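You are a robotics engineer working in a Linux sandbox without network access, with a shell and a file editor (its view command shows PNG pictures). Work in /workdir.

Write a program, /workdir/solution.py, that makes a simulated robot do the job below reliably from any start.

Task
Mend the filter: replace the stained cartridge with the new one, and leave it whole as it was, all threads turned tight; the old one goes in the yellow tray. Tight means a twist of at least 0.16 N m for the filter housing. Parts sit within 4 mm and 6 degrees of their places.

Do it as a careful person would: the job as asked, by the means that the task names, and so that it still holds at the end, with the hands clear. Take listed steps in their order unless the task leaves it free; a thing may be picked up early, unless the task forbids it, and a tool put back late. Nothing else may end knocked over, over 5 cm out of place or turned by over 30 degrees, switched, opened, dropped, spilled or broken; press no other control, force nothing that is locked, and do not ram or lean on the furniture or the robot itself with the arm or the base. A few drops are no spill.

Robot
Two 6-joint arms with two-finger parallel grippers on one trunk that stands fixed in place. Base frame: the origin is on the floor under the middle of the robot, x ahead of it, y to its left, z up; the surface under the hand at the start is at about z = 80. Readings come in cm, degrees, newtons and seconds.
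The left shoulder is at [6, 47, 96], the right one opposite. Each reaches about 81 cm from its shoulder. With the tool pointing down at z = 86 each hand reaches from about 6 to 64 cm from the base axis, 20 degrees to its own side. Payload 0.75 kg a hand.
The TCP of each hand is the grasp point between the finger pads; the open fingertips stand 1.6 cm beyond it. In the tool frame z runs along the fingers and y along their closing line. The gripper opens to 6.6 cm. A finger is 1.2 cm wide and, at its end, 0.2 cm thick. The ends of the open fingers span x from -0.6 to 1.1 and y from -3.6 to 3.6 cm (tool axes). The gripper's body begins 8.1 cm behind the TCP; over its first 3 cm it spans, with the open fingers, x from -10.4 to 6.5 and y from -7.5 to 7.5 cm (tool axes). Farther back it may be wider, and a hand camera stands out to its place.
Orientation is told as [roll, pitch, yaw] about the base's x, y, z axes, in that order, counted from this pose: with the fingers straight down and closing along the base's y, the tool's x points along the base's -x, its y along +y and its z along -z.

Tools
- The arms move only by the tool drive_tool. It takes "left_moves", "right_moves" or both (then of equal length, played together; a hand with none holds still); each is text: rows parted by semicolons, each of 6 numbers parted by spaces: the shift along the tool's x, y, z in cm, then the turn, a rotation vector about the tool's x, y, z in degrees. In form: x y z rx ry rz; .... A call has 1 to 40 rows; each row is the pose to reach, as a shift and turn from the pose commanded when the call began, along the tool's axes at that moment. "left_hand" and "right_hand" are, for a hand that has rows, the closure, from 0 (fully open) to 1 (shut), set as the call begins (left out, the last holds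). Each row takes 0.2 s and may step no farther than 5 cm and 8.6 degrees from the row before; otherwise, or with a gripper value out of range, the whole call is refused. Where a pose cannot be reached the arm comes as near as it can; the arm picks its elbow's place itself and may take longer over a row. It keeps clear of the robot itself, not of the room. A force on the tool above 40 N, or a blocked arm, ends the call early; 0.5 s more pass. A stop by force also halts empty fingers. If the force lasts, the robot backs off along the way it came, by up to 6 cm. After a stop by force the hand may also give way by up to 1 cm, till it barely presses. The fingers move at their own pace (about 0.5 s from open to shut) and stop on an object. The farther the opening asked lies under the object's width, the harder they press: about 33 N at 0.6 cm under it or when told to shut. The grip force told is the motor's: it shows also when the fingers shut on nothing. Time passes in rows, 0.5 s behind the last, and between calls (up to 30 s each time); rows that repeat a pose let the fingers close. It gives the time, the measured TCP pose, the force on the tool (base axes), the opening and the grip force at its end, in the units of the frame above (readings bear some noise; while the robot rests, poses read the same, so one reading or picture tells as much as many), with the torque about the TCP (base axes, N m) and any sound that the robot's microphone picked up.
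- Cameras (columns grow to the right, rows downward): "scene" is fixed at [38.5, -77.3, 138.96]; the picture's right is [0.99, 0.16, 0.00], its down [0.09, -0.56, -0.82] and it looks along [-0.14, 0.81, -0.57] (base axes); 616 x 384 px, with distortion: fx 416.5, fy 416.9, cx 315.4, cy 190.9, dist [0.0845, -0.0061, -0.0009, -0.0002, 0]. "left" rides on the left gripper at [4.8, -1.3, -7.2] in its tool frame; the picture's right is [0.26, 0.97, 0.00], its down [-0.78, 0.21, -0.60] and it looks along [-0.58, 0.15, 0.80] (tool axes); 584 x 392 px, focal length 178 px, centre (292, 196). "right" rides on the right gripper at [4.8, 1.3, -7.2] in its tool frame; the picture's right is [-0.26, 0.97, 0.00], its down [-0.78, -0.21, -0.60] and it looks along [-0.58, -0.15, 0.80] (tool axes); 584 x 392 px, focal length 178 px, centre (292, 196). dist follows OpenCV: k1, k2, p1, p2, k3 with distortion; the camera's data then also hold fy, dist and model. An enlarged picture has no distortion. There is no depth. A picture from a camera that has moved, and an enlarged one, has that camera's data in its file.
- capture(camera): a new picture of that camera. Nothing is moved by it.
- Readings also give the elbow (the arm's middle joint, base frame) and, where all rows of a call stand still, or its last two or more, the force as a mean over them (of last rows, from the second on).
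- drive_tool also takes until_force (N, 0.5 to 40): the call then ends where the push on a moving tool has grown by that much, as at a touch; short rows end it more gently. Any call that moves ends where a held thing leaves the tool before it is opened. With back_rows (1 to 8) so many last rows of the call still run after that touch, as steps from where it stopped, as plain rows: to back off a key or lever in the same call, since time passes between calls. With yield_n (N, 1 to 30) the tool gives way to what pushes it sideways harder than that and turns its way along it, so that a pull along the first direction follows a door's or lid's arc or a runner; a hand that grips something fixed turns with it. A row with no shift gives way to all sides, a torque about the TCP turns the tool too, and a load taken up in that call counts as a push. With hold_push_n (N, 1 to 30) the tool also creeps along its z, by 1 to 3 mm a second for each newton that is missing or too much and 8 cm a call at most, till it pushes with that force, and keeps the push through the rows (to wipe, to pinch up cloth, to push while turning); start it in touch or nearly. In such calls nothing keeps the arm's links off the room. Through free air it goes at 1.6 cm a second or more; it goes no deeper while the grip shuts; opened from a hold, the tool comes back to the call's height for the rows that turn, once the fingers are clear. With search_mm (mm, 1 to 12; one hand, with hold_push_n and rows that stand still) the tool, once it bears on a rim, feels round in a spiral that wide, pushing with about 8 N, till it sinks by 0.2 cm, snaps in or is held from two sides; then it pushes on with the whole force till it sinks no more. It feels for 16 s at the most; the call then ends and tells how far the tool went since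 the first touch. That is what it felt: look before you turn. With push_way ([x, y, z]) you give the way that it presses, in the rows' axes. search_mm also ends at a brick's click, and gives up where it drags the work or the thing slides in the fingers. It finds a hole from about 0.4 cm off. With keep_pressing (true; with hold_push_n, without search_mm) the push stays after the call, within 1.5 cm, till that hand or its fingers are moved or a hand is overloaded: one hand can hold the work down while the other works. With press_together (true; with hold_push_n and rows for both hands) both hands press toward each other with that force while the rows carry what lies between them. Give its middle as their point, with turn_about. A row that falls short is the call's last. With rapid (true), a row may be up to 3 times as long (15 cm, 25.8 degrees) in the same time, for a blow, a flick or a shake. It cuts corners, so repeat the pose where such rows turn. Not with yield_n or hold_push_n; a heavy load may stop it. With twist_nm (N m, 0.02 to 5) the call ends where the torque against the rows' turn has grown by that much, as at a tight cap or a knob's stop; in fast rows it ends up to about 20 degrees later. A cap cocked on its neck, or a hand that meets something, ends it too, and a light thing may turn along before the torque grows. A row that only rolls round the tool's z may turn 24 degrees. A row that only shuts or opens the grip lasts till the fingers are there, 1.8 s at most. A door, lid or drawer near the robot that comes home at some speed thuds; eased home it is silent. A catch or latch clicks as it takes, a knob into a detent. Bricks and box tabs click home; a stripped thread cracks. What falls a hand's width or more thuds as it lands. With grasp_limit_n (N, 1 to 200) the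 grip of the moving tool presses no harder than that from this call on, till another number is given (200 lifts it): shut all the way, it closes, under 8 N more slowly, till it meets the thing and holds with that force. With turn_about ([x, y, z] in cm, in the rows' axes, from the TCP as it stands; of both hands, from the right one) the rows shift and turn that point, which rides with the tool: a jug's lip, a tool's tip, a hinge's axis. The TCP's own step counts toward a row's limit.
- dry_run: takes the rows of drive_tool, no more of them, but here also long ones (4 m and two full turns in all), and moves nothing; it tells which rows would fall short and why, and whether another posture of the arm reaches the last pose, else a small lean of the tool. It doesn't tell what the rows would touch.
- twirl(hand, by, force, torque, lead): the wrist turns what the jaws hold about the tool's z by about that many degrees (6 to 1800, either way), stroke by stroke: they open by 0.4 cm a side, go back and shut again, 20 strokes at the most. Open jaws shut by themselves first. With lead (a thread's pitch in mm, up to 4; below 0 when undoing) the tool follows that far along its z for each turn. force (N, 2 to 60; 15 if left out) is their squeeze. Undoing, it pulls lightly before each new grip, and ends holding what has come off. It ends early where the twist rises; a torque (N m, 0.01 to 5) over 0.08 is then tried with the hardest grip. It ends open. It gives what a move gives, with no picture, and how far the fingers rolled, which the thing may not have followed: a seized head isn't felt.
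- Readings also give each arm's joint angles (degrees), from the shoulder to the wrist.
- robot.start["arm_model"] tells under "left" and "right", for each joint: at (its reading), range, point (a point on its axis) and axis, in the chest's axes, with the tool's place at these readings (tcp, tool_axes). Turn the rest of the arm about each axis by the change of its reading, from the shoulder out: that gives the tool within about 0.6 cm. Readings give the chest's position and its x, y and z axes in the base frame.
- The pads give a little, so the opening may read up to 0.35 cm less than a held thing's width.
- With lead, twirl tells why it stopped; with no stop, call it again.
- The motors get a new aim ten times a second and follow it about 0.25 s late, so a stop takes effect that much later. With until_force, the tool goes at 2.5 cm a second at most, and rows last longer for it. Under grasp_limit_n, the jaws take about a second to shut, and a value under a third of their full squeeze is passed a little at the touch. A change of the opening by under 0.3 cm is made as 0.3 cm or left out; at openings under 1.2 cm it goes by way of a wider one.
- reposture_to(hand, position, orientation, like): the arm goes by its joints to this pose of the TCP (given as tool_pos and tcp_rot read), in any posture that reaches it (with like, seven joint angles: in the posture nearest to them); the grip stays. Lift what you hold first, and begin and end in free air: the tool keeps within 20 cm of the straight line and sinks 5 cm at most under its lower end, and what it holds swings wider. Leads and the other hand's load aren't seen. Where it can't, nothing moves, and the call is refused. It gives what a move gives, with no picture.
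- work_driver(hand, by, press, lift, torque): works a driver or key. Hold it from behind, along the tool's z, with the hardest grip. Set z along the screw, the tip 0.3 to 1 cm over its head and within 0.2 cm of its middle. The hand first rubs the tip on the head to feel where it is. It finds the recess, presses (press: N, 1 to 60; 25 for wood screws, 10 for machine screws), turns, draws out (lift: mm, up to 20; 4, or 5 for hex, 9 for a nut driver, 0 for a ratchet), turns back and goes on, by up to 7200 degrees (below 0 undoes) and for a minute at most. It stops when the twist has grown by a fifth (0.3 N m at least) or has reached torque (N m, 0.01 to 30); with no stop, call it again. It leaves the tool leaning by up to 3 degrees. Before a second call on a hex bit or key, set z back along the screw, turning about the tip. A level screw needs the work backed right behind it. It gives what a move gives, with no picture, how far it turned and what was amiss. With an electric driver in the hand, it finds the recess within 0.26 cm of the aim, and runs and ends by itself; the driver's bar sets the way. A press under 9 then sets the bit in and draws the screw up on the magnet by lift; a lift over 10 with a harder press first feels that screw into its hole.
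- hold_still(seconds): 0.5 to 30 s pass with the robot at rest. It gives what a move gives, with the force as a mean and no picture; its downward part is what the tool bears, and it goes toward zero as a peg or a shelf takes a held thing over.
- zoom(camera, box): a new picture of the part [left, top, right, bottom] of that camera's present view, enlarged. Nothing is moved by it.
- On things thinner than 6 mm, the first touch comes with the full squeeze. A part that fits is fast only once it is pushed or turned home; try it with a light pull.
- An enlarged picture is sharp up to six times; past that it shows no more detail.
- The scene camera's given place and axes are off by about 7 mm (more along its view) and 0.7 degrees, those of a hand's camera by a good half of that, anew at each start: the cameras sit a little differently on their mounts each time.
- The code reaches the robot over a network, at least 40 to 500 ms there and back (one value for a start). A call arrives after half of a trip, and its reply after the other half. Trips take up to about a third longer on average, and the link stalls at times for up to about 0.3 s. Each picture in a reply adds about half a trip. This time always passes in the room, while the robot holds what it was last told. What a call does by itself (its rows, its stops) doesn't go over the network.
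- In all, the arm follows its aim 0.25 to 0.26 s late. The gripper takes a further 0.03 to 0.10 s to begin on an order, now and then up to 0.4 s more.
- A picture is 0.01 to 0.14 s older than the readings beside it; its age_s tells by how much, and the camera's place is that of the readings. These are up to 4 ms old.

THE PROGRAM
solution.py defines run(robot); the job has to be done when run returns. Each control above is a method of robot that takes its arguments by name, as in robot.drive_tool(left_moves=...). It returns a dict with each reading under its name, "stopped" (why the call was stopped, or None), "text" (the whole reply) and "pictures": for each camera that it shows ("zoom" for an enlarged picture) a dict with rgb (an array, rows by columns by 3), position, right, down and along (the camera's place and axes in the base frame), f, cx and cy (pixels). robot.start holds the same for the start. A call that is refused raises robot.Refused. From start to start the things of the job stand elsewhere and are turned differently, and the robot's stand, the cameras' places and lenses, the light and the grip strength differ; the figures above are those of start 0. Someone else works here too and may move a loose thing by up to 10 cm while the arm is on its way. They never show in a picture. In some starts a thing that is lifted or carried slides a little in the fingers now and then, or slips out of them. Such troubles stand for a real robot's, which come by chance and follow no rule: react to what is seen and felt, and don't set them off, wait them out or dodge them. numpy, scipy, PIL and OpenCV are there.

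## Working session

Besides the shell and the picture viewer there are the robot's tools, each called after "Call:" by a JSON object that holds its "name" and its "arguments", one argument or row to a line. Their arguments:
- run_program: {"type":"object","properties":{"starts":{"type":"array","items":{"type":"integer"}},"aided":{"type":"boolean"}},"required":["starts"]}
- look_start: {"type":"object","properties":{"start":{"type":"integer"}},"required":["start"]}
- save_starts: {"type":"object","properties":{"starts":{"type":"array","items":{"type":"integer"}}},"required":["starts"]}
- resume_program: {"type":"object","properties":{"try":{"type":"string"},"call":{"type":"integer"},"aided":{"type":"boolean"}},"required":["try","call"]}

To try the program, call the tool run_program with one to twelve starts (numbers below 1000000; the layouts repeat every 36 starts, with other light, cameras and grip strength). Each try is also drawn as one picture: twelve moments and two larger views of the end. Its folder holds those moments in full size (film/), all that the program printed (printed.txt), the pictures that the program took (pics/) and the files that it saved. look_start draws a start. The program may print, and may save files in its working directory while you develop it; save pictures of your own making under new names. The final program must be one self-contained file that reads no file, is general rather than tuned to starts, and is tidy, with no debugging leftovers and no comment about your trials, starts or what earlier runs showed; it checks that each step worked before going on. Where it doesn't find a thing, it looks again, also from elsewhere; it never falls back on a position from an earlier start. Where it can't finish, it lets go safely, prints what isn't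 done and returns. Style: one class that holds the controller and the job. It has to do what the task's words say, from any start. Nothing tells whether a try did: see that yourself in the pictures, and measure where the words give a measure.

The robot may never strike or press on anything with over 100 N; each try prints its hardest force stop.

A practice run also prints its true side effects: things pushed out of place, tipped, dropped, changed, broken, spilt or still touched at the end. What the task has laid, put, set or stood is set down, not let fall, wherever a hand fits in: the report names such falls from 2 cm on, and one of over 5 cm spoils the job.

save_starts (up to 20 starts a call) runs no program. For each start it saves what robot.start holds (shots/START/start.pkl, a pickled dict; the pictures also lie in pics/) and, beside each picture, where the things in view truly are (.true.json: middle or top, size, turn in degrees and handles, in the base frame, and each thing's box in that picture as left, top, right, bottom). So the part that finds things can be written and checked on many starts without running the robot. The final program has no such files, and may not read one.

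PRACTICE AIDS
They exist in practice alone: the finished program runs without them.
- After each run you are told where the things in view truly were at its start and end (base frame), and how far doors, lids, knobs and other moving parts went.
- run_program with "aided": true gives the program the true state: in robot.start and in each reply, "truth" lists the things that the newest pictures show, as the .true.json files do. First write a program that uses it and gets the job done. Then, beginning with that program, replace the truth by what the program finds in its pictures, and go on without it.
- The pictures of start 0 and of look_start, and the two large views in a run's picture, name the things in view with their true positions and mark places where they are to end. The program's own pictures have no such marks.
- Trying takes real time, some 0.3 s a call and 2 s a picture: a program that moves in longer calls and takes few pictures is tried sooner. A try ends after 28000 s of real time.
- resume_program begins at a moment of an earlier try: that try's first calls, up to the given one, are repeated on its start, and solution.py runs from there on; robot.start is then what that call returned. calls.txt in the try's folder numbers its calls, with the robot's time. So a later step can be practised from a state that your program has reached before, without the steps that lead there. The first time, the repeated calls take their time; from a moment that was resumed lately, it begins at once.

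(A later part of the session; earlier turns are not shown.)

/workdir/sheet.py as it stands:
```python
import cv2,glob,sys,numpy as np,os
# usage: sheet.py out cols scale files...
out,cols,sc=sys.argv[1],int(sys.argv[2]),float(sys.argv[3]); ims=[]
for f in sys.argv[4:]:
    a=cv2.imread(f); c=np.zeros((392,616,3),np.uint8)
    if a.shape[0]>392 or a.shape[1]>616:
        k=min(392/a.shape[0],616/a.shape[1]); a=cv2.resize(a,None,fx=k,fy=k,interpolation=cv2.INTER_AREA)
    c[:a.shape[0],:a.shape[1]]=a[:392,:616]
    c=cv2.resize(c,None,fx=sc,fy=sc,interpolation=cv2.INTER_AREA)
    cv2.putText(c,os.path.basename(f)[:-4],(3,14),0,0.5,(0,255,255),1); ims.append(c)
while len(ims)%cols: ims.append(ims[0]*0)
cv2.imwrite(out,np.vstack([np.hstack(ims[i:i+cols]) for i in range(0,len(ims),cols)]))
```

Call:
{"name": "run_program", "arguments": {
  "starts": [201612,208814,216016,223218,230420,237623,244825,252027,259230,266432]
}}

```text
start 201612: the program ran to its end; ended at 767 s after 469 calls; force stops 0; side effects: none; picture: runs/054_start201612/film.png
truly, at the start (base frame, cm): cartridge middle [44.1, 27.5, 84.6], turned -12.0 degrees; filter housing middle [41.5, 10.0, 90.0], turned -90.0 degrees; stained cartridge middle [41.5, 10.0, 88.8], turned -90.0 degrees; scrap top [40.0, -12.5, 80.4], turned -88.0 degrees; yellow tray middle [40.0, -12.5, 81.1], turned -88.0 degrees; water filter base middle [41.5, 6.2, 87.0], turned -90.0 degrees; dial middle [60.0, 19.0, 84.8], turned to 0.0 degrees (shut 0.0, open 355.0); mug middle [59.0, -21.0, 84.7], turned -120.0 degrees; small sauce bowl middle [59.5, 8.0, 82.5], turned -120.0 degrees; rice cooker heat dial middle [64.3, -3.8, 85.2], turned to 210.0 degrees (shut 210.0, open 0.0); kitchen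 timer middle [60.0, 19.0, 81.7], turned -100.0 degrees; ginger root middle [58.5, 27.0, 81.1], turned -10.0 degrees; pepper mill's head middle [70.0, 15.0, 94.7], turned to 0.0 degrees (shut 0.0, open 360.0); striped tea towel middle [41.1, -39.7, 80.1], its own corners [[29.8, -26.2, 80.1], [29.4, -52.0, 80.1], [51.6, -52.7, 80.3], [52.1, -26.9, 80.1]], 100% lying open
truly, at the end (base frame, cm): cartridge middle [41.5, 10.1, 88.8], turned -61.0 degrees; filter housing middle [41.5, 10.1, 90.0], turned -34.0 degrees; stained cartridge middle [39.9, -12.7, 85.0], turned -18.0 degrees; scrap top [40.0, -12.5, 80.4], turned -88.0 degrees; yellow tray middle [40.0, -12.5, 81.1], turned -88.0 degrees; water filter base middle [41.5, 6.3, 87.0], turned -90.0 degrees; mug middle [59.0, -21.0, 84.7], turned -120.0 degrees; small rice bowl middle [48.2, 49.0, 82.8], turned -100.0 degrees; rice cooker heat dial middle [64.3, -3.8, 85.2], turned to 210.0 degrees (shut 210.0, open 0.0); dial middle [60.0, 19.0, 84.8], turned to 0.0 degrees (shut 0.0, open 355.0); small sauce bowl middle [59.5, 8.0, 82.5], turned -120.0 degrees; ginger root middle [58.5, 27.0, 81.1], turned -10.0 degrees; kitchen timer middle [60.0, 19.0, 81.7], turned -100.0 degrees; striped tea towel middle [41.1, -39.7, 80.1], its own corners [[29.8, -26.2, 80.1], [29.4, -52.0, 80.1], [51.6, -52.7, 80.3], [52.1, -26.9, 80.1]], 100% lying open; induction plate heat dial middle [61.4, 44.0, 83.7], turned to 210.0 degrees (shut 210.0, open 0.0); pepper mill's head middle [70.0, 15.0, 94.7], turned to 0.0 degrees (shut 0.0, open 360.0)
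truly, parts that move: dial turns from 0 (shut) to 355 (open) degrees: 0 at the start, 0 to 0 on the way, 0 at the end; rice cooker heat dial turns from 210 (shut) to 0 (open) degrees: 210 at the start, 210 to 210 on the way, 210 at the end; pepper mill's head turns from 0 (shut) to 360 (open) degrees: 0 at the start, 0 to 0 on the way, 0 at the end; induction plate heat dial turns from 210 (shut) to 0 (open) degrees: 210 at the start, 210 to 210 on the way, 210 at the end; kettle lid turns from 0 (shut) to 82 (open) degrees: -0 at the start, -0 to -0 on the way, -0 at the end; kettle switch turns from 0 (shut) to 14 (open) degrees: 0 at the start, 0 to 0 on the way, 0 at the end
Trying again: stopped in row 8 (left hand): the held thing left the tool; the commanded pose is now the measured one.
The housing is down on its seat, tightened with about 0.58 N m.
The filter is mended.

start 208814: the program ran to its end; ended at 802 s after 479 calls; force stops 0; side effects: none; picture: runs/054_start208814/film.png
truly, at the start (base frame, cm): cartridge middle [47.1, 10.0, 84.6], turned -87.0 degrees; filter housing middle [41.5, -5.0, 90.0], turned -90.0 degrees; stained cartridge middle [41.5, -5.0, 88.8], turned -90.0 degrees; scrap top [40.0, -27.5, 80.4], turned -88.0 degrees; water filter base middle [41.5, -8.8, 87.0], turned -90.0 degrees; yellow tray middle [40.0, -27.5, 81.1], turned -88.0 degrees; small sauce bowl middle [59.5, -7.0, 82.5], turned -120.0 degrees; rice cooker heat dial middle [64.3, -18.8, 85.2], turned to 210.0 degrees (shut 210.0, open 0.0); mug middle [59.0, -36.0, 84.7], turned -120.0 degrees; dial middle [60.0, 4.0, 84.8], turned to 0.0 degrees (shut 0.0, open 355.0); small rice bowl middle [48.2, 34.0, 82.8], turned -100.0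 degrees; kitchen timer middle [60.0, 4.0, 81.7], turned -100.0 degrees; pepper mill's head middle [70.0, 0.0, 94.7], turned to 0.0 degrees (shut 0.0, open 360.0)
truly, at the end (base frame, cm): cartridge middle [41.5, -4.9, 88.8], turned -102.0 degrees; filter housing middle [41.4, -4.9, 90.0], turned -65.0 degrees; stained cartridge middle [40.3, -27.1, 85.0], turned -130.0 degrees; scrap top [40.0, -27.5, 80.4], turned -88.0 degrees; yellow tray middle [40.0, -27.5, 81.1], turned -88.0 degrees; water filter base middle [41.4, -8.7, 87.0], turned -91.0 degrees; small rice bowl middle [48.2, 34.0, 82.8], turned -100.0 degrees; dial middle [60.0, 4.0, 84.8], turned to 0.0 degrees (shut 0.0, open 355.0); ginger root middle [58.5, 12.0, 81.1], turned -10.0 degrees; kitchen timer middle [60.0, 4.0, 81.7], turned -100.0 degrees; mug middle [59.0, -36.0, 84.7], turned -120.0 degrees; small sauce bowl middle [59.5, -7.0, 82.5], turned -120.0 degrees; rice cooker heat dial middle [64.3, -18.8, 85.2], turned to 210.0 degrees (shut 210.0, open 0.0); induction plate heat dial middle [61.4, 29.0, 83.7], turned to 210.0 degrees (shut 210.0, open 0.0); pepper mill's head middle [70.0, 0.0, 94.7], turned to 0.0 degrees (shut 0.0, open 360.0); striped tea towel middle [41.1, -54.7, 80.1], its own corners [[29.8, -41.2, 80.1], [29.4, -67.0, 80.1], [51.6, -67.7, 80.3], [52.1, -41.9, 80.1]], 100% lying open
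truly, parts that move: rice cooker heat dial turns from 210 (shut) to 0 (open) degrees: 210 at the start, 210 to 210 on the way, 210 at the end; dial turns from 0 (shut) to 355 (open) degrees: 0 at the start, 0 to 0 on the way, 0 at the end; pepper mill's head turns from 0 (shut) to 360 (open) degrees: 0 at the start, 0 to 0 on the way, 0 at the end; induction plate heat dial turns from 210 (shut) to 0 (open) degrees: 210 at the start, 210 to 210 on the way, 210 at the end; kettle switch turns from 0 (shut) to 14 (open) degrees: 0 at the start, 0 to 0 on the way, 0 at the end; kettle lid turns from 0 (shut) to 82 (open) degrees: -0 at the start, -0 to -0 on the way, -0 at the end
Trying again: stopped in row 11 (right hand): the held thing left the tool; the commanded pose is now the measured one.
The housing is down on its seat, tightened with about 0.49 N m.
The filter is mended.

start 216016: the program ran to its end; ended at 799 s after 534 calls; force stops 0; side effects: none; picture: runs/054_start216016/film.png
truly, at the start (base frame, cm): cartridge middle [39.5, 8.8, 84.6], turned -116.0 degrees; filter housing middle [46.5, -5.0, 90.0], turned -90.0 degrees; stained cartridge middle [46.5, -5.0, 88.8], turned -90.0 degrees; scrap top [45.0, -27.5, 80.4], turned -88.0 degrees; water filter base middle [46.5, -8.8, 87.0], turned -90.0 degrees; yellow tray middle [45.0, -27.5, 81.1], turned -88.0 degrees; small sauce bowl middle [64.5, -7.0, 82.5], turned -120.0 degrees; dial middle [65.0, 4.0, 84.8], turned to 0.0 degrees (shut 0.0, open 355.0); rice cooker heat dial middle [69.3, -18.8, 85.2], turned to 210.0 degrees (shut 210.0, open 0.0); mug middle [64.0, -36.0, 84.7], turned -120.0 degrees; small rice bowl middle [53.2, 34.0, 82.8], turned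 -100.0 degrees; ginger root middle [63.5, 12.0, 81.1], turned -10.0 degrees
truly, at the end (base frame, cm): cartridge middle [46.6, -5.0, 88.8], turned -170.0 degrees; filter housing middle [46.5, -5.0, 90.0], turned -19.0 degrees; stained cartridge middle [45.3, -27.3, 85.0], turned -109.0 degrees; scrap top [45.0, -27.5, 80.4], turned -88.0 degrees; yellow tray middle [45.0, -27.5, 81.1], turned -88.0 degrees; water filter base middle [46.5, -8.8, 87.0], turned -90.0 degrees; small rice bowl middle [53.2, 34.0, 82.8], turned -100.0 degrees; dial middle [65.0, 4.0, 84.8], turned to 0.0 degrees (shut 0.0, open 355.0); ginger root middle [63.5, 12.0, 81.1], turned -10.0 degrees; kitchen timer middle [65.0, 4.0, 81.7], turned -100.0 degrees; mug middle [64.0, -36.0, 84.7], turned -120.0 degrees; small sauce bowl middle [64.5, -7.0, 82.5], turned -120.0 degrees; rice cooker heat dial middle [69.3, -18.8, 85.2], turned to 210.0 degrees (shut 210.0, open 0.0); induction plate heat dial middle [66.4, 29.0, 83.7], turned to 210.0 degrees (shut 210.0, open 0.0); pepper mill's head middle [75.0, 0.0, 94.7], turned to 0.0 degrees (shut 0.0, open 360.0); striped tea towel middle [46.1, -54.7, 80.1], its own corners [[34.8, -41.2, 80.1], [34.4, -67.0, 80.1], [56.6, -67.7, 80.3], [57.1, -41.9, 80.1]], 100% lying open
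truly, parts that move: dial turns from 0 (shut) to 355 (open) degrees: 0 at the start, 0 to 0 on the way, 0 at the end; rice cooker heat dial turns from 210 (shut) to 0 (open) degrees: 210 at the start, 210 to 210 on the way, 210 at the end; induction plate heat dial turns from 210 (shut) to 0 (open) degrees: 210 at the start, 210 to 210 on the way, 210 at the end; pepper mill's head turns from 0 (shut) to 360 (open) degrees: 0 at the start, 0 to 0 on the way, 0 at the end; kettle switch turns from 0 (shut) to 14 (open) degrees: 0 at the start, 0 to 0 on the way, 0 at the end
The housing is down on its seat, tightened with about 0.58 N m.
The filter is mended.

start 223218: the program ran to its end; ended at 767 s after 403 calls; force stops 0; side effects: none; picture: runs/054_start223218/film.png
truly, at the start (base frame, cm): cartridge middle [32.5, -0.1, 84.6], turned 98.0 degrees; filter housing middle [36.5, -10.0, 90.0], turned -90.0 degrees; stained cartridge middle [36.5, -10.0, 88.8], turned -90.0 degrees; scrap top [35.0, -32.5, 80.4], turned -88.0 degrees; water filter base middle [36.5, -13.8, 87.0], turned -90.0 degrees; yellow tray middle [35.0, -32.5, 81.1], turned -88.0 degrees; dial middle [55.0, -1.0, 84.8], turned to 0.0 degrees (shut 0.0, open 355.0); ginger root middle [53.5, 7.0, 81.1], turned -10.0 degrees; kitchen timer middle [55.0, -1.0, 81.7], turned -100.0 degrees; small sauce bowl middle [54.5, -12.0, 82.5], turned -120.0 degrees; mug middle [54.0, -41.0, 84.7], turned -120.0 degrees; rice cooker heat dial middle [59.3, -23.8, 85.2], turned to 210.0 degrees (shut 210.0, open 0.0); pepper mill's head middle [65.0, -5.0, 94.7], turned to 0.0 degrees (shut 0.0, open 360.0); small rice bowl middle [43.2, 29.0, 82.8], turned -100.0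 degrees; induction plate heat dial middle [56.4, 24.0, 83.7], turned to 210.0 degrees (shut 210.0, open 0.0); pepper mill middle [65.0, -5.0, 86.1], turned -90.0 degrees
truly, at the end (base frame, cm): cartridge middle [36.5, -9.9, 88.8], turned 88.0 degrees; filter housing middle [36.5, -10.0, 90.0], turned -11.0 degrees; stained cartridge middle [34.6, -31.9, 85.0], turned -113.0 degrees; scrap top [35.0, -32.5, 80.4], turned -88.0 degrees; yellow tray middle [35.0, -32.5, 81.1], turned -88.0 degrees; water filter base middle [36.5, -13.8, 87.0], turned -90.0 degrees; small rice bowl middle [43.2, 29.0, 82.8], turned -100.0 degrees; ginger root middle [53.5, 7.0, 81.1], turned -10.0 degrees; dial middle [55.0, -1.0, 84.8], turned to 0.0 degrees (shut 0.0, open 355.0); kitchen timer middle [55.0, -1.0, 81.7], turned -100.0 degrees; induction plate heat dial middle [56.4, 24.0, 83.7], turned to 210.0 degrees (shut 210.0, open 0.0); mug middle [54.0, -41.0, 84.7], turned -120.0 degrees; small sauce bowl middle [54.5, -12.0, 82.5], turned -120.0 degrees; rice cooker heat dial middle [59.3, -23.8, 85.2], turned to 210.0 degrees (shut 210.0, open 0.0); pepper mill's head middle [65.0, -5.0, 94.7], turned to 0.0 degrees (shut 0.0, open 360.0); striped tea towel middle [36.1, -59.7, 80.1], its own corners [[24.8, -46.2, 80.1], [24.4, -72.0, 80.1], [46.6, -72.7, 80.3], [47.1, -46.9, 80.1]], 100% lying open
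truly, parts that move: dial turns from 0 (shut) to 355 (open) degrees: 0 at the start, 0 to 0 on the way, 0 at the end; rice cooker heat dial turns from 210 (shut) to 0 (open) degrees: 210 at the start, 210 to 210 on the way, 210 at the end; pepper mill's head turns from 0 (shut) to 360 (open) degrees: 0 at the start, 0 to 0 on the way, 0 at the end; induction plate heat dial turns from 210 (shut) to 0 (open) degrees: 210 at the start, 210 to 210 on the way, 210 at the end; kettle switch turns from 0 (shut) to 14 (open) degrees: 0 at the start, 0 to 0 on the way, 0 at the end; right pan cupboard door turns from 0 (shut) to 108 (open) degrees: 0 at the start, 0 to 0 on the way, 0 at the end
The housing is down on its seat, tightened with about 0.60 N m.
The filter is mended.

start 230420: the program ran to its end; ended at 705 s after 447 calls; force stops 0; side effects: none; picture: runs/054_start230420/film.png
truly, at the start (base frame, cm): cartridge middle [35.5, 17.6, 84.6], turned 17.0 degrees; filter housing middle [41.5, 5.0, 90.0], turned -90.0 degrees; stained cartridge middle [41.5, 5.0, 88.8], turned -90.0 degrees; scrap top [40.0, -17.5, 80.4], turned -88.0 degrees; water filter base middle [41.5, 1.2, 87.0], turned -90.0 degrees; yellow tray middle [40.0, -17.5, 81.1], turned -88.0 degrees; dial middle [60.0, 14.0, 84.8], turned to 0.0 degrees (shut 0.0, open 355.0); kitchen timer middle [60.0, 14.0, 81.7], turned -100.0 degrees; ginger root middle [58.5, 22.0, 81.1], turned -10.0 degrees; small sauce bowl middle [59.5, 3.0, 82.5], turned -120.0 degrees; pepper mill's head middle [70.0, 10.0, 94.7], turned to 0.0 degrees (shut 0.0, open 360.0); small rice bowl middle [48.2, 44.0, 82.8], turned -100.0 degrees; pepper mill middle [70.0, 10.0, 86.1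], turned -90.0 degrees; rice cooker heat dial middle [64.3, -8.8, 85.2], turned to 210.0 degrees (shut 210.0, open 0.0); mug middle [59.0, -26.0, 84.7], turned -120.0 degrees; induction plate heat dial middle [61.4, 39.0, 83.7], turned to 210.0 degrees (shut 210.0, open 0.0)
truly, at the end (base frame, cm): cartridge middle [41.5, 5.0, 88.8], turned -1.0 degrees; filter housing middle [41.5, 5.0, 90.0], turned -27.0 degrees; stained cartridge middle [40.2, -17.2, 85.0], turned -128.0 degrees; scrap top [40.0, -17.5, 80.4], turned -88.0 degrees; yellow tray middle [40.0, -17.5, 81.1], turned -88.0 degrees; water filter base middle [41.5, 1.2, 87.0], turned -90.0 degrees; small rice bowl middle [48.2, 44.0, 82.8], turned -100.0 degrees; mug middle [59.0, -26.0, 84.7], turned -120.0 degrees; dial middle [60.0, 14.0, 84.8], turned to 0.0 degrees (shut 0.0, open 355.0); ginger root middle [58.5, 22.0, 81.1], turned -10.0 degrees; rice cooker heat dial middle [64.3, -8.8, 85.2], turned to 210.0 degrees (shut 210.0, open 0.0); kitchen timer middle [60.0, 14.0, 81.7], turned -100.0 degrees; small sauce bowl middle [59.5, 3.0, 82.5], turned -120.0 degrees; striped tea towel middle [41.1, -44.7, 80.1], its own corners [[29.8, -31.2, 80.1], [29.4, -57.0, 80.1], [51.6, -57.7, 80.3], [52.1, -31.9, 80.1]], 100% lying open; induction plate heat dial middle [61.4, 39.0, 83.7], turned to 210.0 degrees (shut 210.0, open 0.0); pepper mill's head middle [70.0, 10.0, 94.7], turned to 0.0 degrees (shut 0.0, open 360.0)
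truly, parts that move: dial turns from 0 (shut) to 355 (open) degrees: 0 at the start, 0 to 0 on the way, 0 at the end; pepper mill's head turns from 0 (shut) to 360 (open) degrees: 0 at the start, 0 to 0 on the way, 0 at the end; rice cooker heat dial turns from 210 (shut) to 0 (open) degrees: 210 at the start, 210 to 210 on the way, 210 at the end; induction plate heat dial turns from 210 (shut) to 0 (open) degrees: 210 at the start, 210 to 210 on the way, 210 at the end; kettle switch turns from 0 (shut) to 14 (open) degrees: 0 at the start, 0 to 0 on the way, 0 at the end; kettle lid turns from 0 (shut) to 82 (open) degrees: -0 at the start, -0 to -0 on the way, -0 at the end
The housing is down on its seat, tightened with about 0.44 N m.
The filter is mended.

start 237623: the program ran to its end; ended at 776 s after 414 calls; force stops 0; side effects: none; picture: runs/054_start237623/film.png
truly, at the start (base frame, cm): cartridge middle [42.4, 30.3, 84.6], turned -21.0 degrees; filter housing middle [41.5, 5.0, 90.0], turned -90.0 degrees; stained cartridge middle [41.5, 5.0, 88.8], turned -90.0 degrees; scrap top [40.0, -17.5, 80.4], turned -88.0 degrees; water filter base middle [41.5, 1.2, 87.0], turned -90.0 degrees; yellow tray middle [40.0, -17.5, 81.1], turned -88.0 degrees; dial middle [60.0, 14.0, 84.8], turned to 0.0 degrees (shut 0.0, open 355.0); ginger root middle [58.5, 22.0, 81.1], turned -10.0 degrees; kitchen timer middle [60.0, 14.0, 81.7], turned -100.0 degrees; small rice bowl middle [48.2, 44.0, 82.8], turned -100.0 degrees; pepper mill's head middle [70.0, 10.0, 94.7], turned to 0.0 degrees (shut 0.0, open 360.0); small sauce bowl middle [59.5, 3.0, 82.5], turned -120.0 degrees; induction plate heat dial middle [61.4, 39.0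, 83.7], turned to 210.0 degrees (shut 210.0, open 0.0); pepper mill middle [70.0, 10.0, 86.1], turned -90.0 degrees; rice cooker heat dial middle [64.3, -8.8, 85.2], turned to 210.0 degrees (shut 210.0, open 0.0); mug middle [59.0, -26.0, 84.7], turned -120.0 degrees
truly, at the end (base frame, cm): cartridge middle [41.5, 5.0, 88.8], turned -82.0 degrees; filter housing middle [41.5, 5.0, 90.0], turned -32.0 degrees; stained cartridge middle [40.1, -17.4, 85.0], turned -125.0 degrees; scrap top [40.0, -17.5, 80.4], turned -88.0 degrees; yellow tray middle [40.0, -17.5, 81.1], turned -88.0 degrees; water filter base middle [41.5, 1.2, 87.0], turned -90.0 degrees; small rice bowl middle [48.2, 44.0, 82.8], turned -100.0 degrees; dial middle [60.0, 14.0, 84.8], turned to 0.0 degrees (shut 0.0, open 355.0); mug middle [59.0, -26.0, 84.7], turned -120.0 degrees; ginger root middle [58.5, 22.0, 81.1], turned -10.0 degrees; kitchen timer middle [60.0, 14.0, 81.7], turned -100.0 degrees; rice cooker heat dial middle [64.3, -8.8, 85.2], turned to 210.0 degrees (shut 210.0, open 0.0); small sauce bowl middle [59.5, 3.0, 82.5], turned -120.0 degrees; striped tea towel middle [41.1, -44.7, 80.1], its own corners [[29.8, -31.2, 80.1], [29.4, -57.0, 80.1], [51.6, -57.7, 80.3], [52.1, -31.9, 80.1]], 100% lying open; induction plate heat dial middle [61.4, 39.0, 83.7], turned to 210.0 degrees (shut 210.0, open 0.0); pepper mill's head middle [70.0, 10.0, 94.7], turned to 0.0 degrees (shut 0.0, open 360.0)
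truly, parts that move: dial turns from 0 (shut) to 355 (open) degrees: 0 at the start, 0 to 0 on the way, 0 at the end; pepper mill's head turns from 0 (shut) to 360 (open) degrees: 0 at the start, 0 to 0 on the way, 0 at the end; induction plate heat dial turns from 210 (shut) to 0 (open) degrees: 210 at the start, 210 to 210 on the way, 210 at the end; rice cooker heat dial turns from 210 (shut) to 0 (open) degrees: 210 at the start, 210 to 210 on the way, 210 at the end; kettle switch turns from 0 (shut) to 14 (open) degrees: 0 at the start, 0 to 0 on the way, 0 at the end; kettle lid turns from 0 (shut) to 82 (open) degrees: -0 at the start, -0 to -0 on the way, -0 at the end
The housing is down on its seat, tightened with about 0.52 N m.
The filter is mended.

start 244825: the program ran to its end; ended at 716 s after 457 calls; force stops 0; side effects: none; picture: runs/054_start244825/film.png
truly, at the start (base frame, cm): cartridge middle [40.0, 14.9, 84.6], turned -70.0 degrees; filter housing middle [41.5, -5.0, 90.0], turned -90.0 degrees; stained cartridge middle [41.5, -5.0, 88.8], turned -90.0 degrees; scrap top [40.0, -27.5, 80.4], turned -88.0 degrees; water filter base middle [41.5, -8.8, 87.0], turned -90.0 degrees; yellow tray middle [40.0, -27.5, 81.1], turned -88.0 degrees; small sauce bowl middle [59.5, -7.0, 82.5], turned -120.0 degrees; rice cooker heat dial middle [64.3, -18.8, 85.2], turned to 210.0 degrees (shut 210.0, open 0.0); mug middle [59.0, -36.0, 84.7], turned -120.0 degrees; dial middle [60.0, 4.0, 84.8], turned to 0.0 degrees (shut 0.0, open 355.0); small rice bowl middle [48.2, 34.0, 82.8], turned -100.0 degrees; ginger root middle [58.5, 12.0, 81.1], turned -10.0 degrees; kitchen timer middle [60.0, 4.0, 81.7], turned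 -100.0 degrees; pepper mill's head middle [70.0, 0.0, 94.7], turned to 0.0 degrees (shut 0.0, open 360.0)
truly, at the end (base frame, cm): cartridge middle [41.5, -5.0, 88.8], turned -33.0 degrees; filter housing middle [41.5, -5.0, 90.0], turned 10.0 degrees; stained cartridge middle [40.1, -27.4, 85.0], turned -134.0 degrees; scrap top [40.0, -27.5, 80.4], turned -88.0 degrees; yellow tray middle [40.0, -27.5, 81.1], turned -88.0 degrees; water filter base middle [41.5, -8.8, 87.0], turned -90.0 degrees; small rice bowl middle [48.2, 34.0, 82.8], turned -100.0 degrees; dial middle [60.0, 4.0, 84.8], turned to 0.0 degrees (shut 0.0, open 355.0); ginger root middle [58.5, 12.0, 81.1], turned -10.0 degrees; kitchen timer middle [60.0, 4.0, 81.7], turned -100.0 degrees; mug middle [59.0, -36.0, 84.7], turned -120.0 degrees; small sauce bowl middle [59.5, -7.0, 82.5], turned -120.0 degrees; rice cooker heat dial middle [64.3, -18.8, 85.2], turned to 210.0 degrees (shut 210.0, open 0.0); induction plate heat dial middle [61.4, 29.0, 83.7], turned to 210.0 degrees (shut 210.0, open 0.0); pepper mill's head middle [70.0, 0.0, 94.7], turned to 0.0 degrees (shut 0.0, open 360.0); striped tea towel middle [41.1, -54.7, 80.1], its own corners [[29.8, -41.2, 80.1], [29.4, -67.0, 80.1], [51.6, -67.7, 80.3], [52.1, -41.9, 80.1]], 100% lying open
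truly, parts that move: rice cooker heat dial turns from 210 (shut) to 0 (open) degrees: 210 at the start, 210 to 210 on the way, 210 at the end; dial turns from 0 (shut) to 355 (open) degrees: 0 at the start, 0 to 0 on the way, 0 at the end; pepper mill's head turns from 0 (shut) to 360 (open) degrees: 0 at the start, 0 to 0 on the way, 0 at the end; induction plate heat dial turns from 210 (shut) to 0 (open) degrees: 210 at the start, 210 to 210 on the way, 210 at the end; kettle switch turns from 0 (shut) to 14 (open) degrees: 0 at the start, 0 to 0 on the way, 0 at the end; kettle lid turns from 0 (shut) to 82 (open) degrees: -0 at the start, -0 to -0 on the way, -0 at the end
The housing has slid in the fingers.
The housing is down on its seat, tightened with about 0.53 N m.
The filter is mended.

start 252027: the program ran to its end; ended at 703 s after 435 calls; force stops 0; side effects: none; picture: runs/054_start252027/film.png
truly, at the start (base frame, cm): cartridge middle [48.6, 12.0, 84.6], turned -136.0 degrees; filter housing middle [41.5, -5.0, 90.0], turned -90.0 degrees; stained cartridge middle [41.5, -5.0, 88.8], turned -90.0 degrees; scrap top [40.0, -27.5, 80.4], turned -88.0 degrees; water filter base middle [41.5, -8.8, 87.0], turned -90.0 degrees; yellow tray middle [40.0, -27.5, 81.1], turned -88.0 degrees; dial middle [60.0, 4.0, 84.8], turned to 0.0 degrees (shut 0.0, open 355.0); small sauce bowl middle [59.5, -7.0, 82.5], turned -120.0 degrees; rice cooker heat dial middle [64.3, -18.8, 85.2], turned to 210.0 degrees (shut 210.0, open 0.0); kitchen timer middle [60.0, 4.0, 81.7], turned -100.0 degrees; mug middle [59.0, -36.0, 84.7], turned -120.0 degrees; ginger root middle [58.5, 12.0, 81.1], turned -10.0 degrees; small rice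 bowl middle [48.2, 34.0, 82.8], turned -100.0 degrees; pepper mill's head middle [70.0, 0.0, 94.7], turned to 0.0 degrees (shut 0.0, open 360.0)
truly, at the end (base frame, cm): cartridge middle [41.4, -5.0, 88.8], turned -155.0 degrees; filter housing middle [41.4, -5.0, 90.0], turned -12.0 degrees; stained cartridge middle [40.5, -27.5, 85.0], turned -129.0 degrees; scrap top [40.0, -27.5, 80.4], turned -88.0 degrees; yellow tray middle [40.0, -27.5, 81.1], turned -88.0 degrees; water filter base middle [41.5, -8.8, 87.0], turned -90.0 degrees; small rice bowl middle [48.2, 34.0, 82.8], turned -100.0 degrees; dial middle [60.0, 4.0, 84.8], turned to 0.0 degrees (shut 0.0, open 355.0); ginger root middle [58.5, 12.0, 81.1], turned -10.0 degrees; kitchen timer middle [60.0, 4.0, 81.7], turned -100.0 degrees; mug middle [59.0, -36.0, 84.7], turned -120.0 degrees; small sauce bowl middle [59.5, -7.0, 82.5], turned -120.0 degrees; rice cooker heat dial middle [64.3, -18.8, 85.2], turned to 210.0 degrees (shut 210.0, open 0.0); induction plate heat dial middle [61.4, 29.0, 83.7], turned to 210.0 degrees (shut 210.0, open 0.0); pepper mill's head middle [70.0, 0.0, 94.7], turned to 0.0 degrees (shut 0.0, open 360.0); striped tea towel middle [41.1, -54.7, 80.1], its own corners [[29.8, -41.2, 80.1], [29.4, -67.0, 80.1], [51.6, -67.7, 80.3], [52.1, -41.9, 80.1]], 100% lying open
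truly, parts that move: dial turns from 0 (shut) to 355 (open) degrees: 0 at the start, 0 to 0 on the way, 0 at the end; rice cooker heat dial turns from 210 (shut) to 0 (open) degrees: 210 at the start, 210 to 210 on the way, 210 at the end; pepper mill's head turns from 0 (shut) to 360 (open) degrees: 0 at the start, 0 to 0 on the way, 0 at the end; induction plate heat dial turns from 210 (shut) to 0 (open) degrees: 210 at the start, 210 to 210 on the way, 210 at the end; kettle switch turns from 0 (shut) to 14 (open) degrees: 0 at the start, 0 to 0 on the way, 0 at the end; kettle lid turns from 0 (shut) to 82 (open) degrees: -0 at the start, -0 to -0 on the way, -0 at the end
The housing is down on its seat, tightened with about 0.54 N m.
The filter is mended.

start 259230: the program ran to its end; ended at 865 s after 427 calls; force stops 0; side effects: none; picture: runs/054_start259230/film.png
truly, at the start (base frame, cm): cartridge middle [44.1, 25.7, 84.6], turned -103.0 degrees; filter housing middle [46.5, 10.0, 90.0], turned -90.0 degrees; stained cartridge middle [46.5, 10.0, 88.8], turned -90.0 degrees; scrap top [45.0, -12.5, 80.4], turned -88.0 degrees; yellow tray middle [45.0, -12.5, 81.1], turned -88.0 degrees; water filter base middle [46.5, 6.2, 87.0], turned -90.0 degrees; dial middle [65.0, 19.0, 84.8], turned to 0.0 degrees (shut 0.0, open 355.0); mug middle [64.0, -21.0, 84.7], turned -120.0 degrees; kitchen timer middle [65.0, 19.0, 81.7], turned -100.0 degrees; small sauce bowl middle [64.5, 8.0, 82.5], turned -120.0 degrees; ginger root middle [63.5, 27.0, 81.1], turned -10.0 degrees
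truly, at the end (base frame, cm): cartridge middle [46.6, 10.0, 88.8], turned -167.0 degrees; filter housing middle [46.6, 10.0, 90.0], turned -24.0 degrees; stained cartridge middle [45.1, -12.8, 85.0], turned -70.0 degrees; scrap top [45.0, -12.5, 80.4], turned -88.0 degrees; yellow tray middle [45.0, -12.5, 81.1], turned -88.0 degrees; water filter base middle [46.6, 6.2, 87.0], turned -90.0 degrees; mug middle [64.0, -21.0, 84.7], turned -120.0 degrees; dial middle [65.0, 19.0, 84.8], turned to 0.0 degrees (shut 0.0, open 355.0); rice cooker heat dial middle [69.3, -3.8, 85.2], turned to 210.0 degrees (shut 210.0, open 0.0); small sauce bowl middle [64.5, 8.0, 82.5], turned -120.0 degrees; small rice bowl middle [53.2, 49.0, 82.8], turned -100.0 degrees; ginger root middle [63.5, 27.0, 81.1], turned -10.0 degrees; kitchen timer middle [65.0, 19.0, 81.7], turned -100.0 degrees; striped tea towel middle [46.1, -39.7, 80.1], its own corners [[34.8, -26.3, 80.1], [34.4, -52.0, 80.1], [56.6, -52.7, 80.3], [57.1, -27.0, 80.1]], 100% lying open; induction plate heat dial middle [66.4, 44.0, 83.7], turned to 210.0 degrees (shut 210.0, open 0.0)
truly, parts that move: dial turns from 0 (shut) to 355 (open) degrees: 0 at the start, 0 to 0 on the way, 0 at the end; induction plate heat dial turns from 210 (shut) to 0 (open) degrees: 210 at the start, 210 to 210 on the way, 210 at the end; pepper mill's head turns from 0 (shut) to 360 (open) degrees: 0 at the start, 0 to 0 on the way, 0 at the end; rice cooker heat dial turns from 210 (shut) to 0 (open) degrees: 210 at the start, 210 to 210 on the way, 210 at the end; kettle switch turns from 0 (shut) to 14 (open) degrees: 0 at the start, 0 to 0 on the way, 0 at the end
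The housing is down on its seat, tightened with about 0.57 N m.
The filter is mended.

start 266432: the program ran to its end; ended at 841 s after 421 calls; force stops 0; side effects: none; picture: runs/054_start266432/film.png
truly, at the start (base frame, cm): cartridge middle [52.4, 22.8, 84.6], turned 169.0 degrees; filter housing middle [46.5, 10.0, 90.0], turned -90.0 degrees; stained cartridge middle [46.5, 10.0, 88.8], turned -90.0 degrees; scrap top [45.0, -12.5, 80.4], turned -88.0 degrees; yellow tray middle [45.0, -12.5, 81.1], turned -88.0 degrees; water filter base middle [46.5, 6.2, 87.0], turned -90.0 degrees; dial middle [65.0, 19.0, 84.8], turned to 0.0 degrees (shut 0.0, open 355.0); ginger root middle [63.5, 27.0, 81.1], turned -10.0 degrees; small rice bowl middle [53.2, 49.0, 82.8], turned -100.0 degrees; kitchen timer middle [65.0, 19.0, 81.7], turned -100.0 degrees; small sauce bowl middle [64.5, 8.0, 82.5], turned -120.0 degrees; mug middle [64.0, -21.0, 84.7], turned -120.0 degrees; striped tea towel middle [46.1, -39.7, 80.1], its own corners [[34.8, -26.3, 80.1], [34.4, -52.0, 80.1], [56.6, -52.7, 80.3], [57.1, -27.0, 80.1]], 100% lying open; pepper mill's head middle [75.0, 15.0, 94.7], turned to 0.0 degrees (shut 0.0, open 360.0)
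truly, at the end (base frame, cm): cartridge middle [46.5, 10.0, 88.8], turned 104.0 degrees; filter housing middle [46.5, 10.0, 90.0], turned -39.0 degrees; stained cartridge middle [45.1, -12.5, 85.0], turned -139.0 degrees; scrap top [45.0, -12.5, 80.4], turned -88.0 degrees; yellow tray middle [45.0, -12.5, 81.1], turned -88.0 degrees; water filter base middle [46.5, 6.2, 87.0], turned -90.0 degrees; mug middle [64.0, -21.0, 84.7], turned -120.0 degrees; dial middle [65.0, 19.0, 84.8], turned to 0.0 degrees (shut 0.0, open 355.0); rice cooker heat dial middle [69.3, -3.8, 85.2], turned to 210.0 degrees (shut 210.0, open 0.0); small sauce bowl middle [64.5, 8.0, 82.5], turned -120.0 degrees; small rice bowl middle [53.2, 49.0, 82.8], turned -100.0 degrees; ginger root middle [63.5, 27.0, 81.1], turned -10.0 degrees; kitchen timer middle [65.0, 19.0, 81.7], turned -100.0 degrees; striped tea towel middle [46.1, -39.7, 80.1], its own corners [[34.8, -26.3, 80.1], [34.4, -52.0, 80.1], [56.6, -52.7, 80.3], [57.1, -27.0, 80.1]], 100% lying open; induction plate heat dial middle [66.4, 44.0, 83.7], turned to 210.0 degrees (shut 210.0, open 0.0)
truly, parts that move: dial turns from 0 (shut) to 355 (open) degrees: 0 at the start, 0 to 0 on the way, 0 at the end; pepper mill's head turns from 0 (shut) to 360 (open) degrees: 0 at the start, 0 to 0 on the way, 0 at the end; induction plate heat dial turns from 210 (shut) to 0 (open) degrees: 210 at the start, 210 to 210 on the way, 210 at the end; rice cooker heat dial turns from 210 (shut) to 0 (open) degrees: 210 at the start, 210 to 210 on the way, 210 at the end; kettle switch turns from 0 (shut) to 14 (open) degrees: 0 at the start, 0 to 0 on the way, 0 at the end
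The housing is down on its seat, tightened with about 0.47 N m.
The filter is mended.
```

```bash
cd /workdir; cmp solution.py old/solution_054.py && echo same; python3 - <<'E'
import cv2,glob,numpy as np
ims=[]
for d in sorted(glob.glob('/workdir/runs/054_start*')):
    a=cv2.imread(d+'/film.png')
    b=a[400:600,960:1280].copy(); cv2.putText(b,d.split('start')[1],(220,15),0,0.5,(0,255,255),1); ims.append(b)
ims+= [ims[0]*0]*2
cv2.imwrite('/tmp/a.png',np.vstack([np.hstack(ims[i:i+4]) for i in (0,4,8)]))
E
f() { ls runs/054_start$1/pics/*_$2.png | awk -F/ -v a=$3 -v b=$4 '{split($NF,x,"_"); if (x[1]>=a && x[1]<=b) print}'; }
python3 sheet.py /tmp/b.png 6 0.345 $(f 201612 left 130 400 | head -18) $(f 208814 right 130 420 | head -18)
```

```text
same
```

View /tmp/a.png

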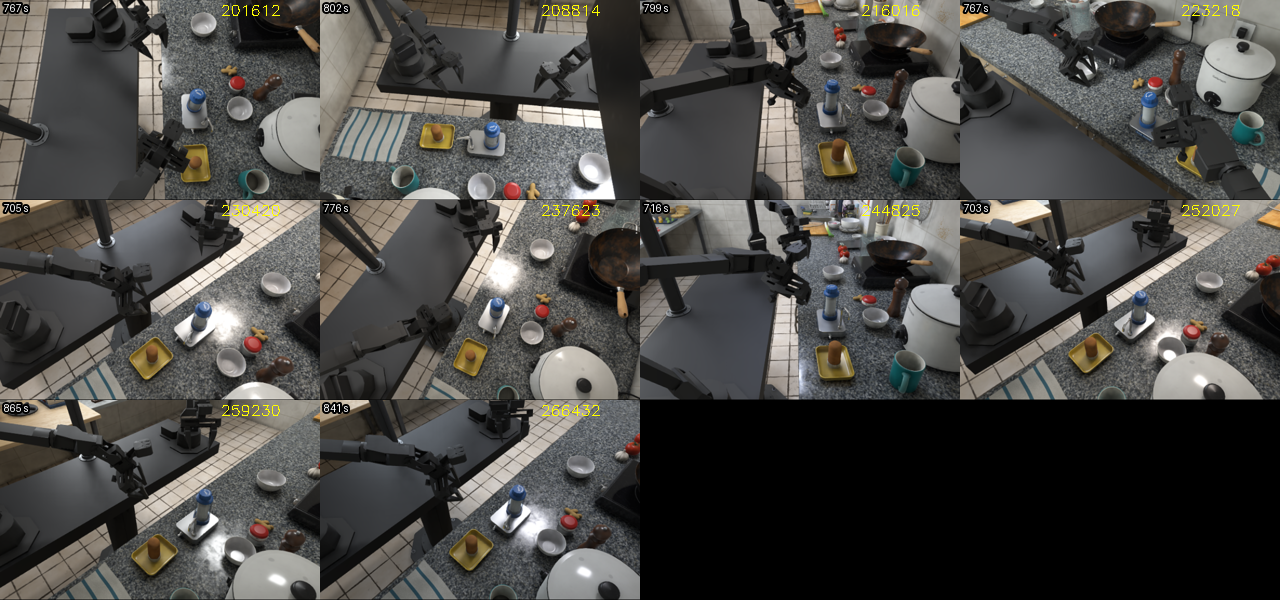

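View /tmp/b.png

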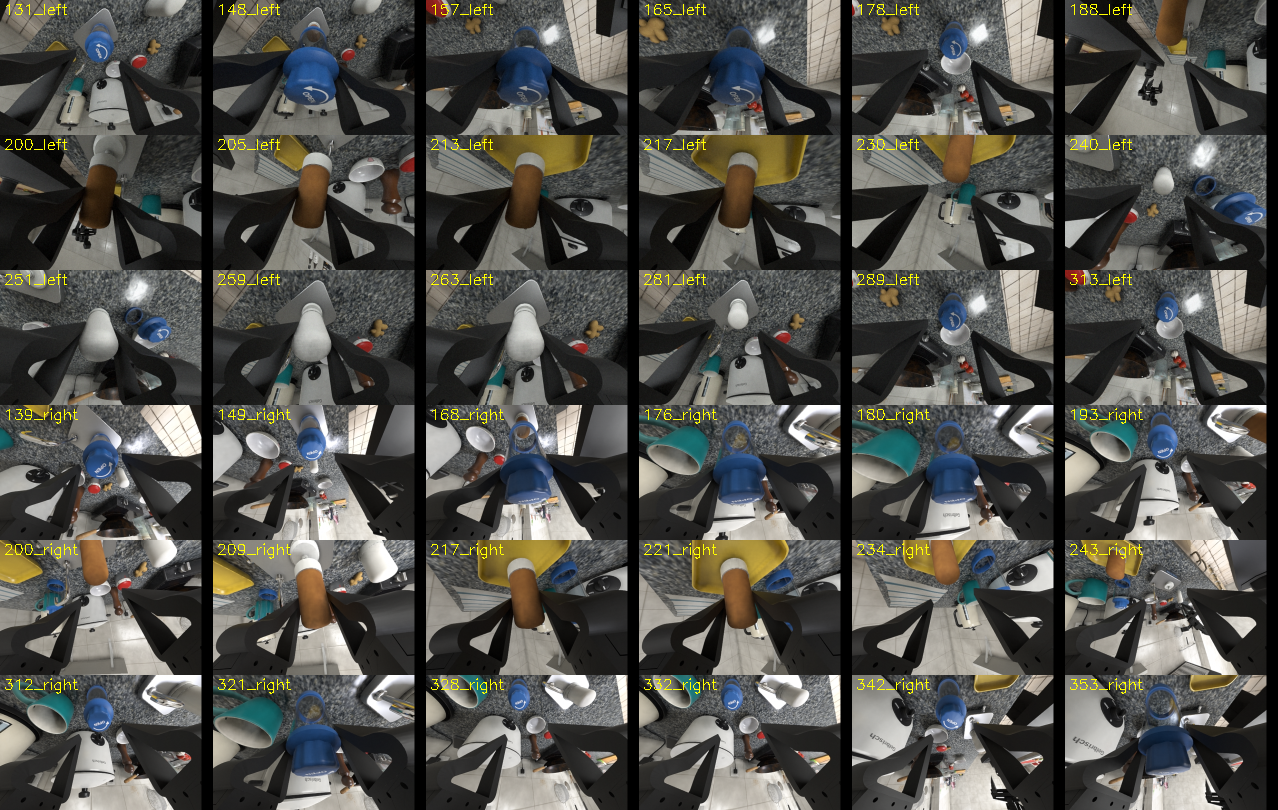

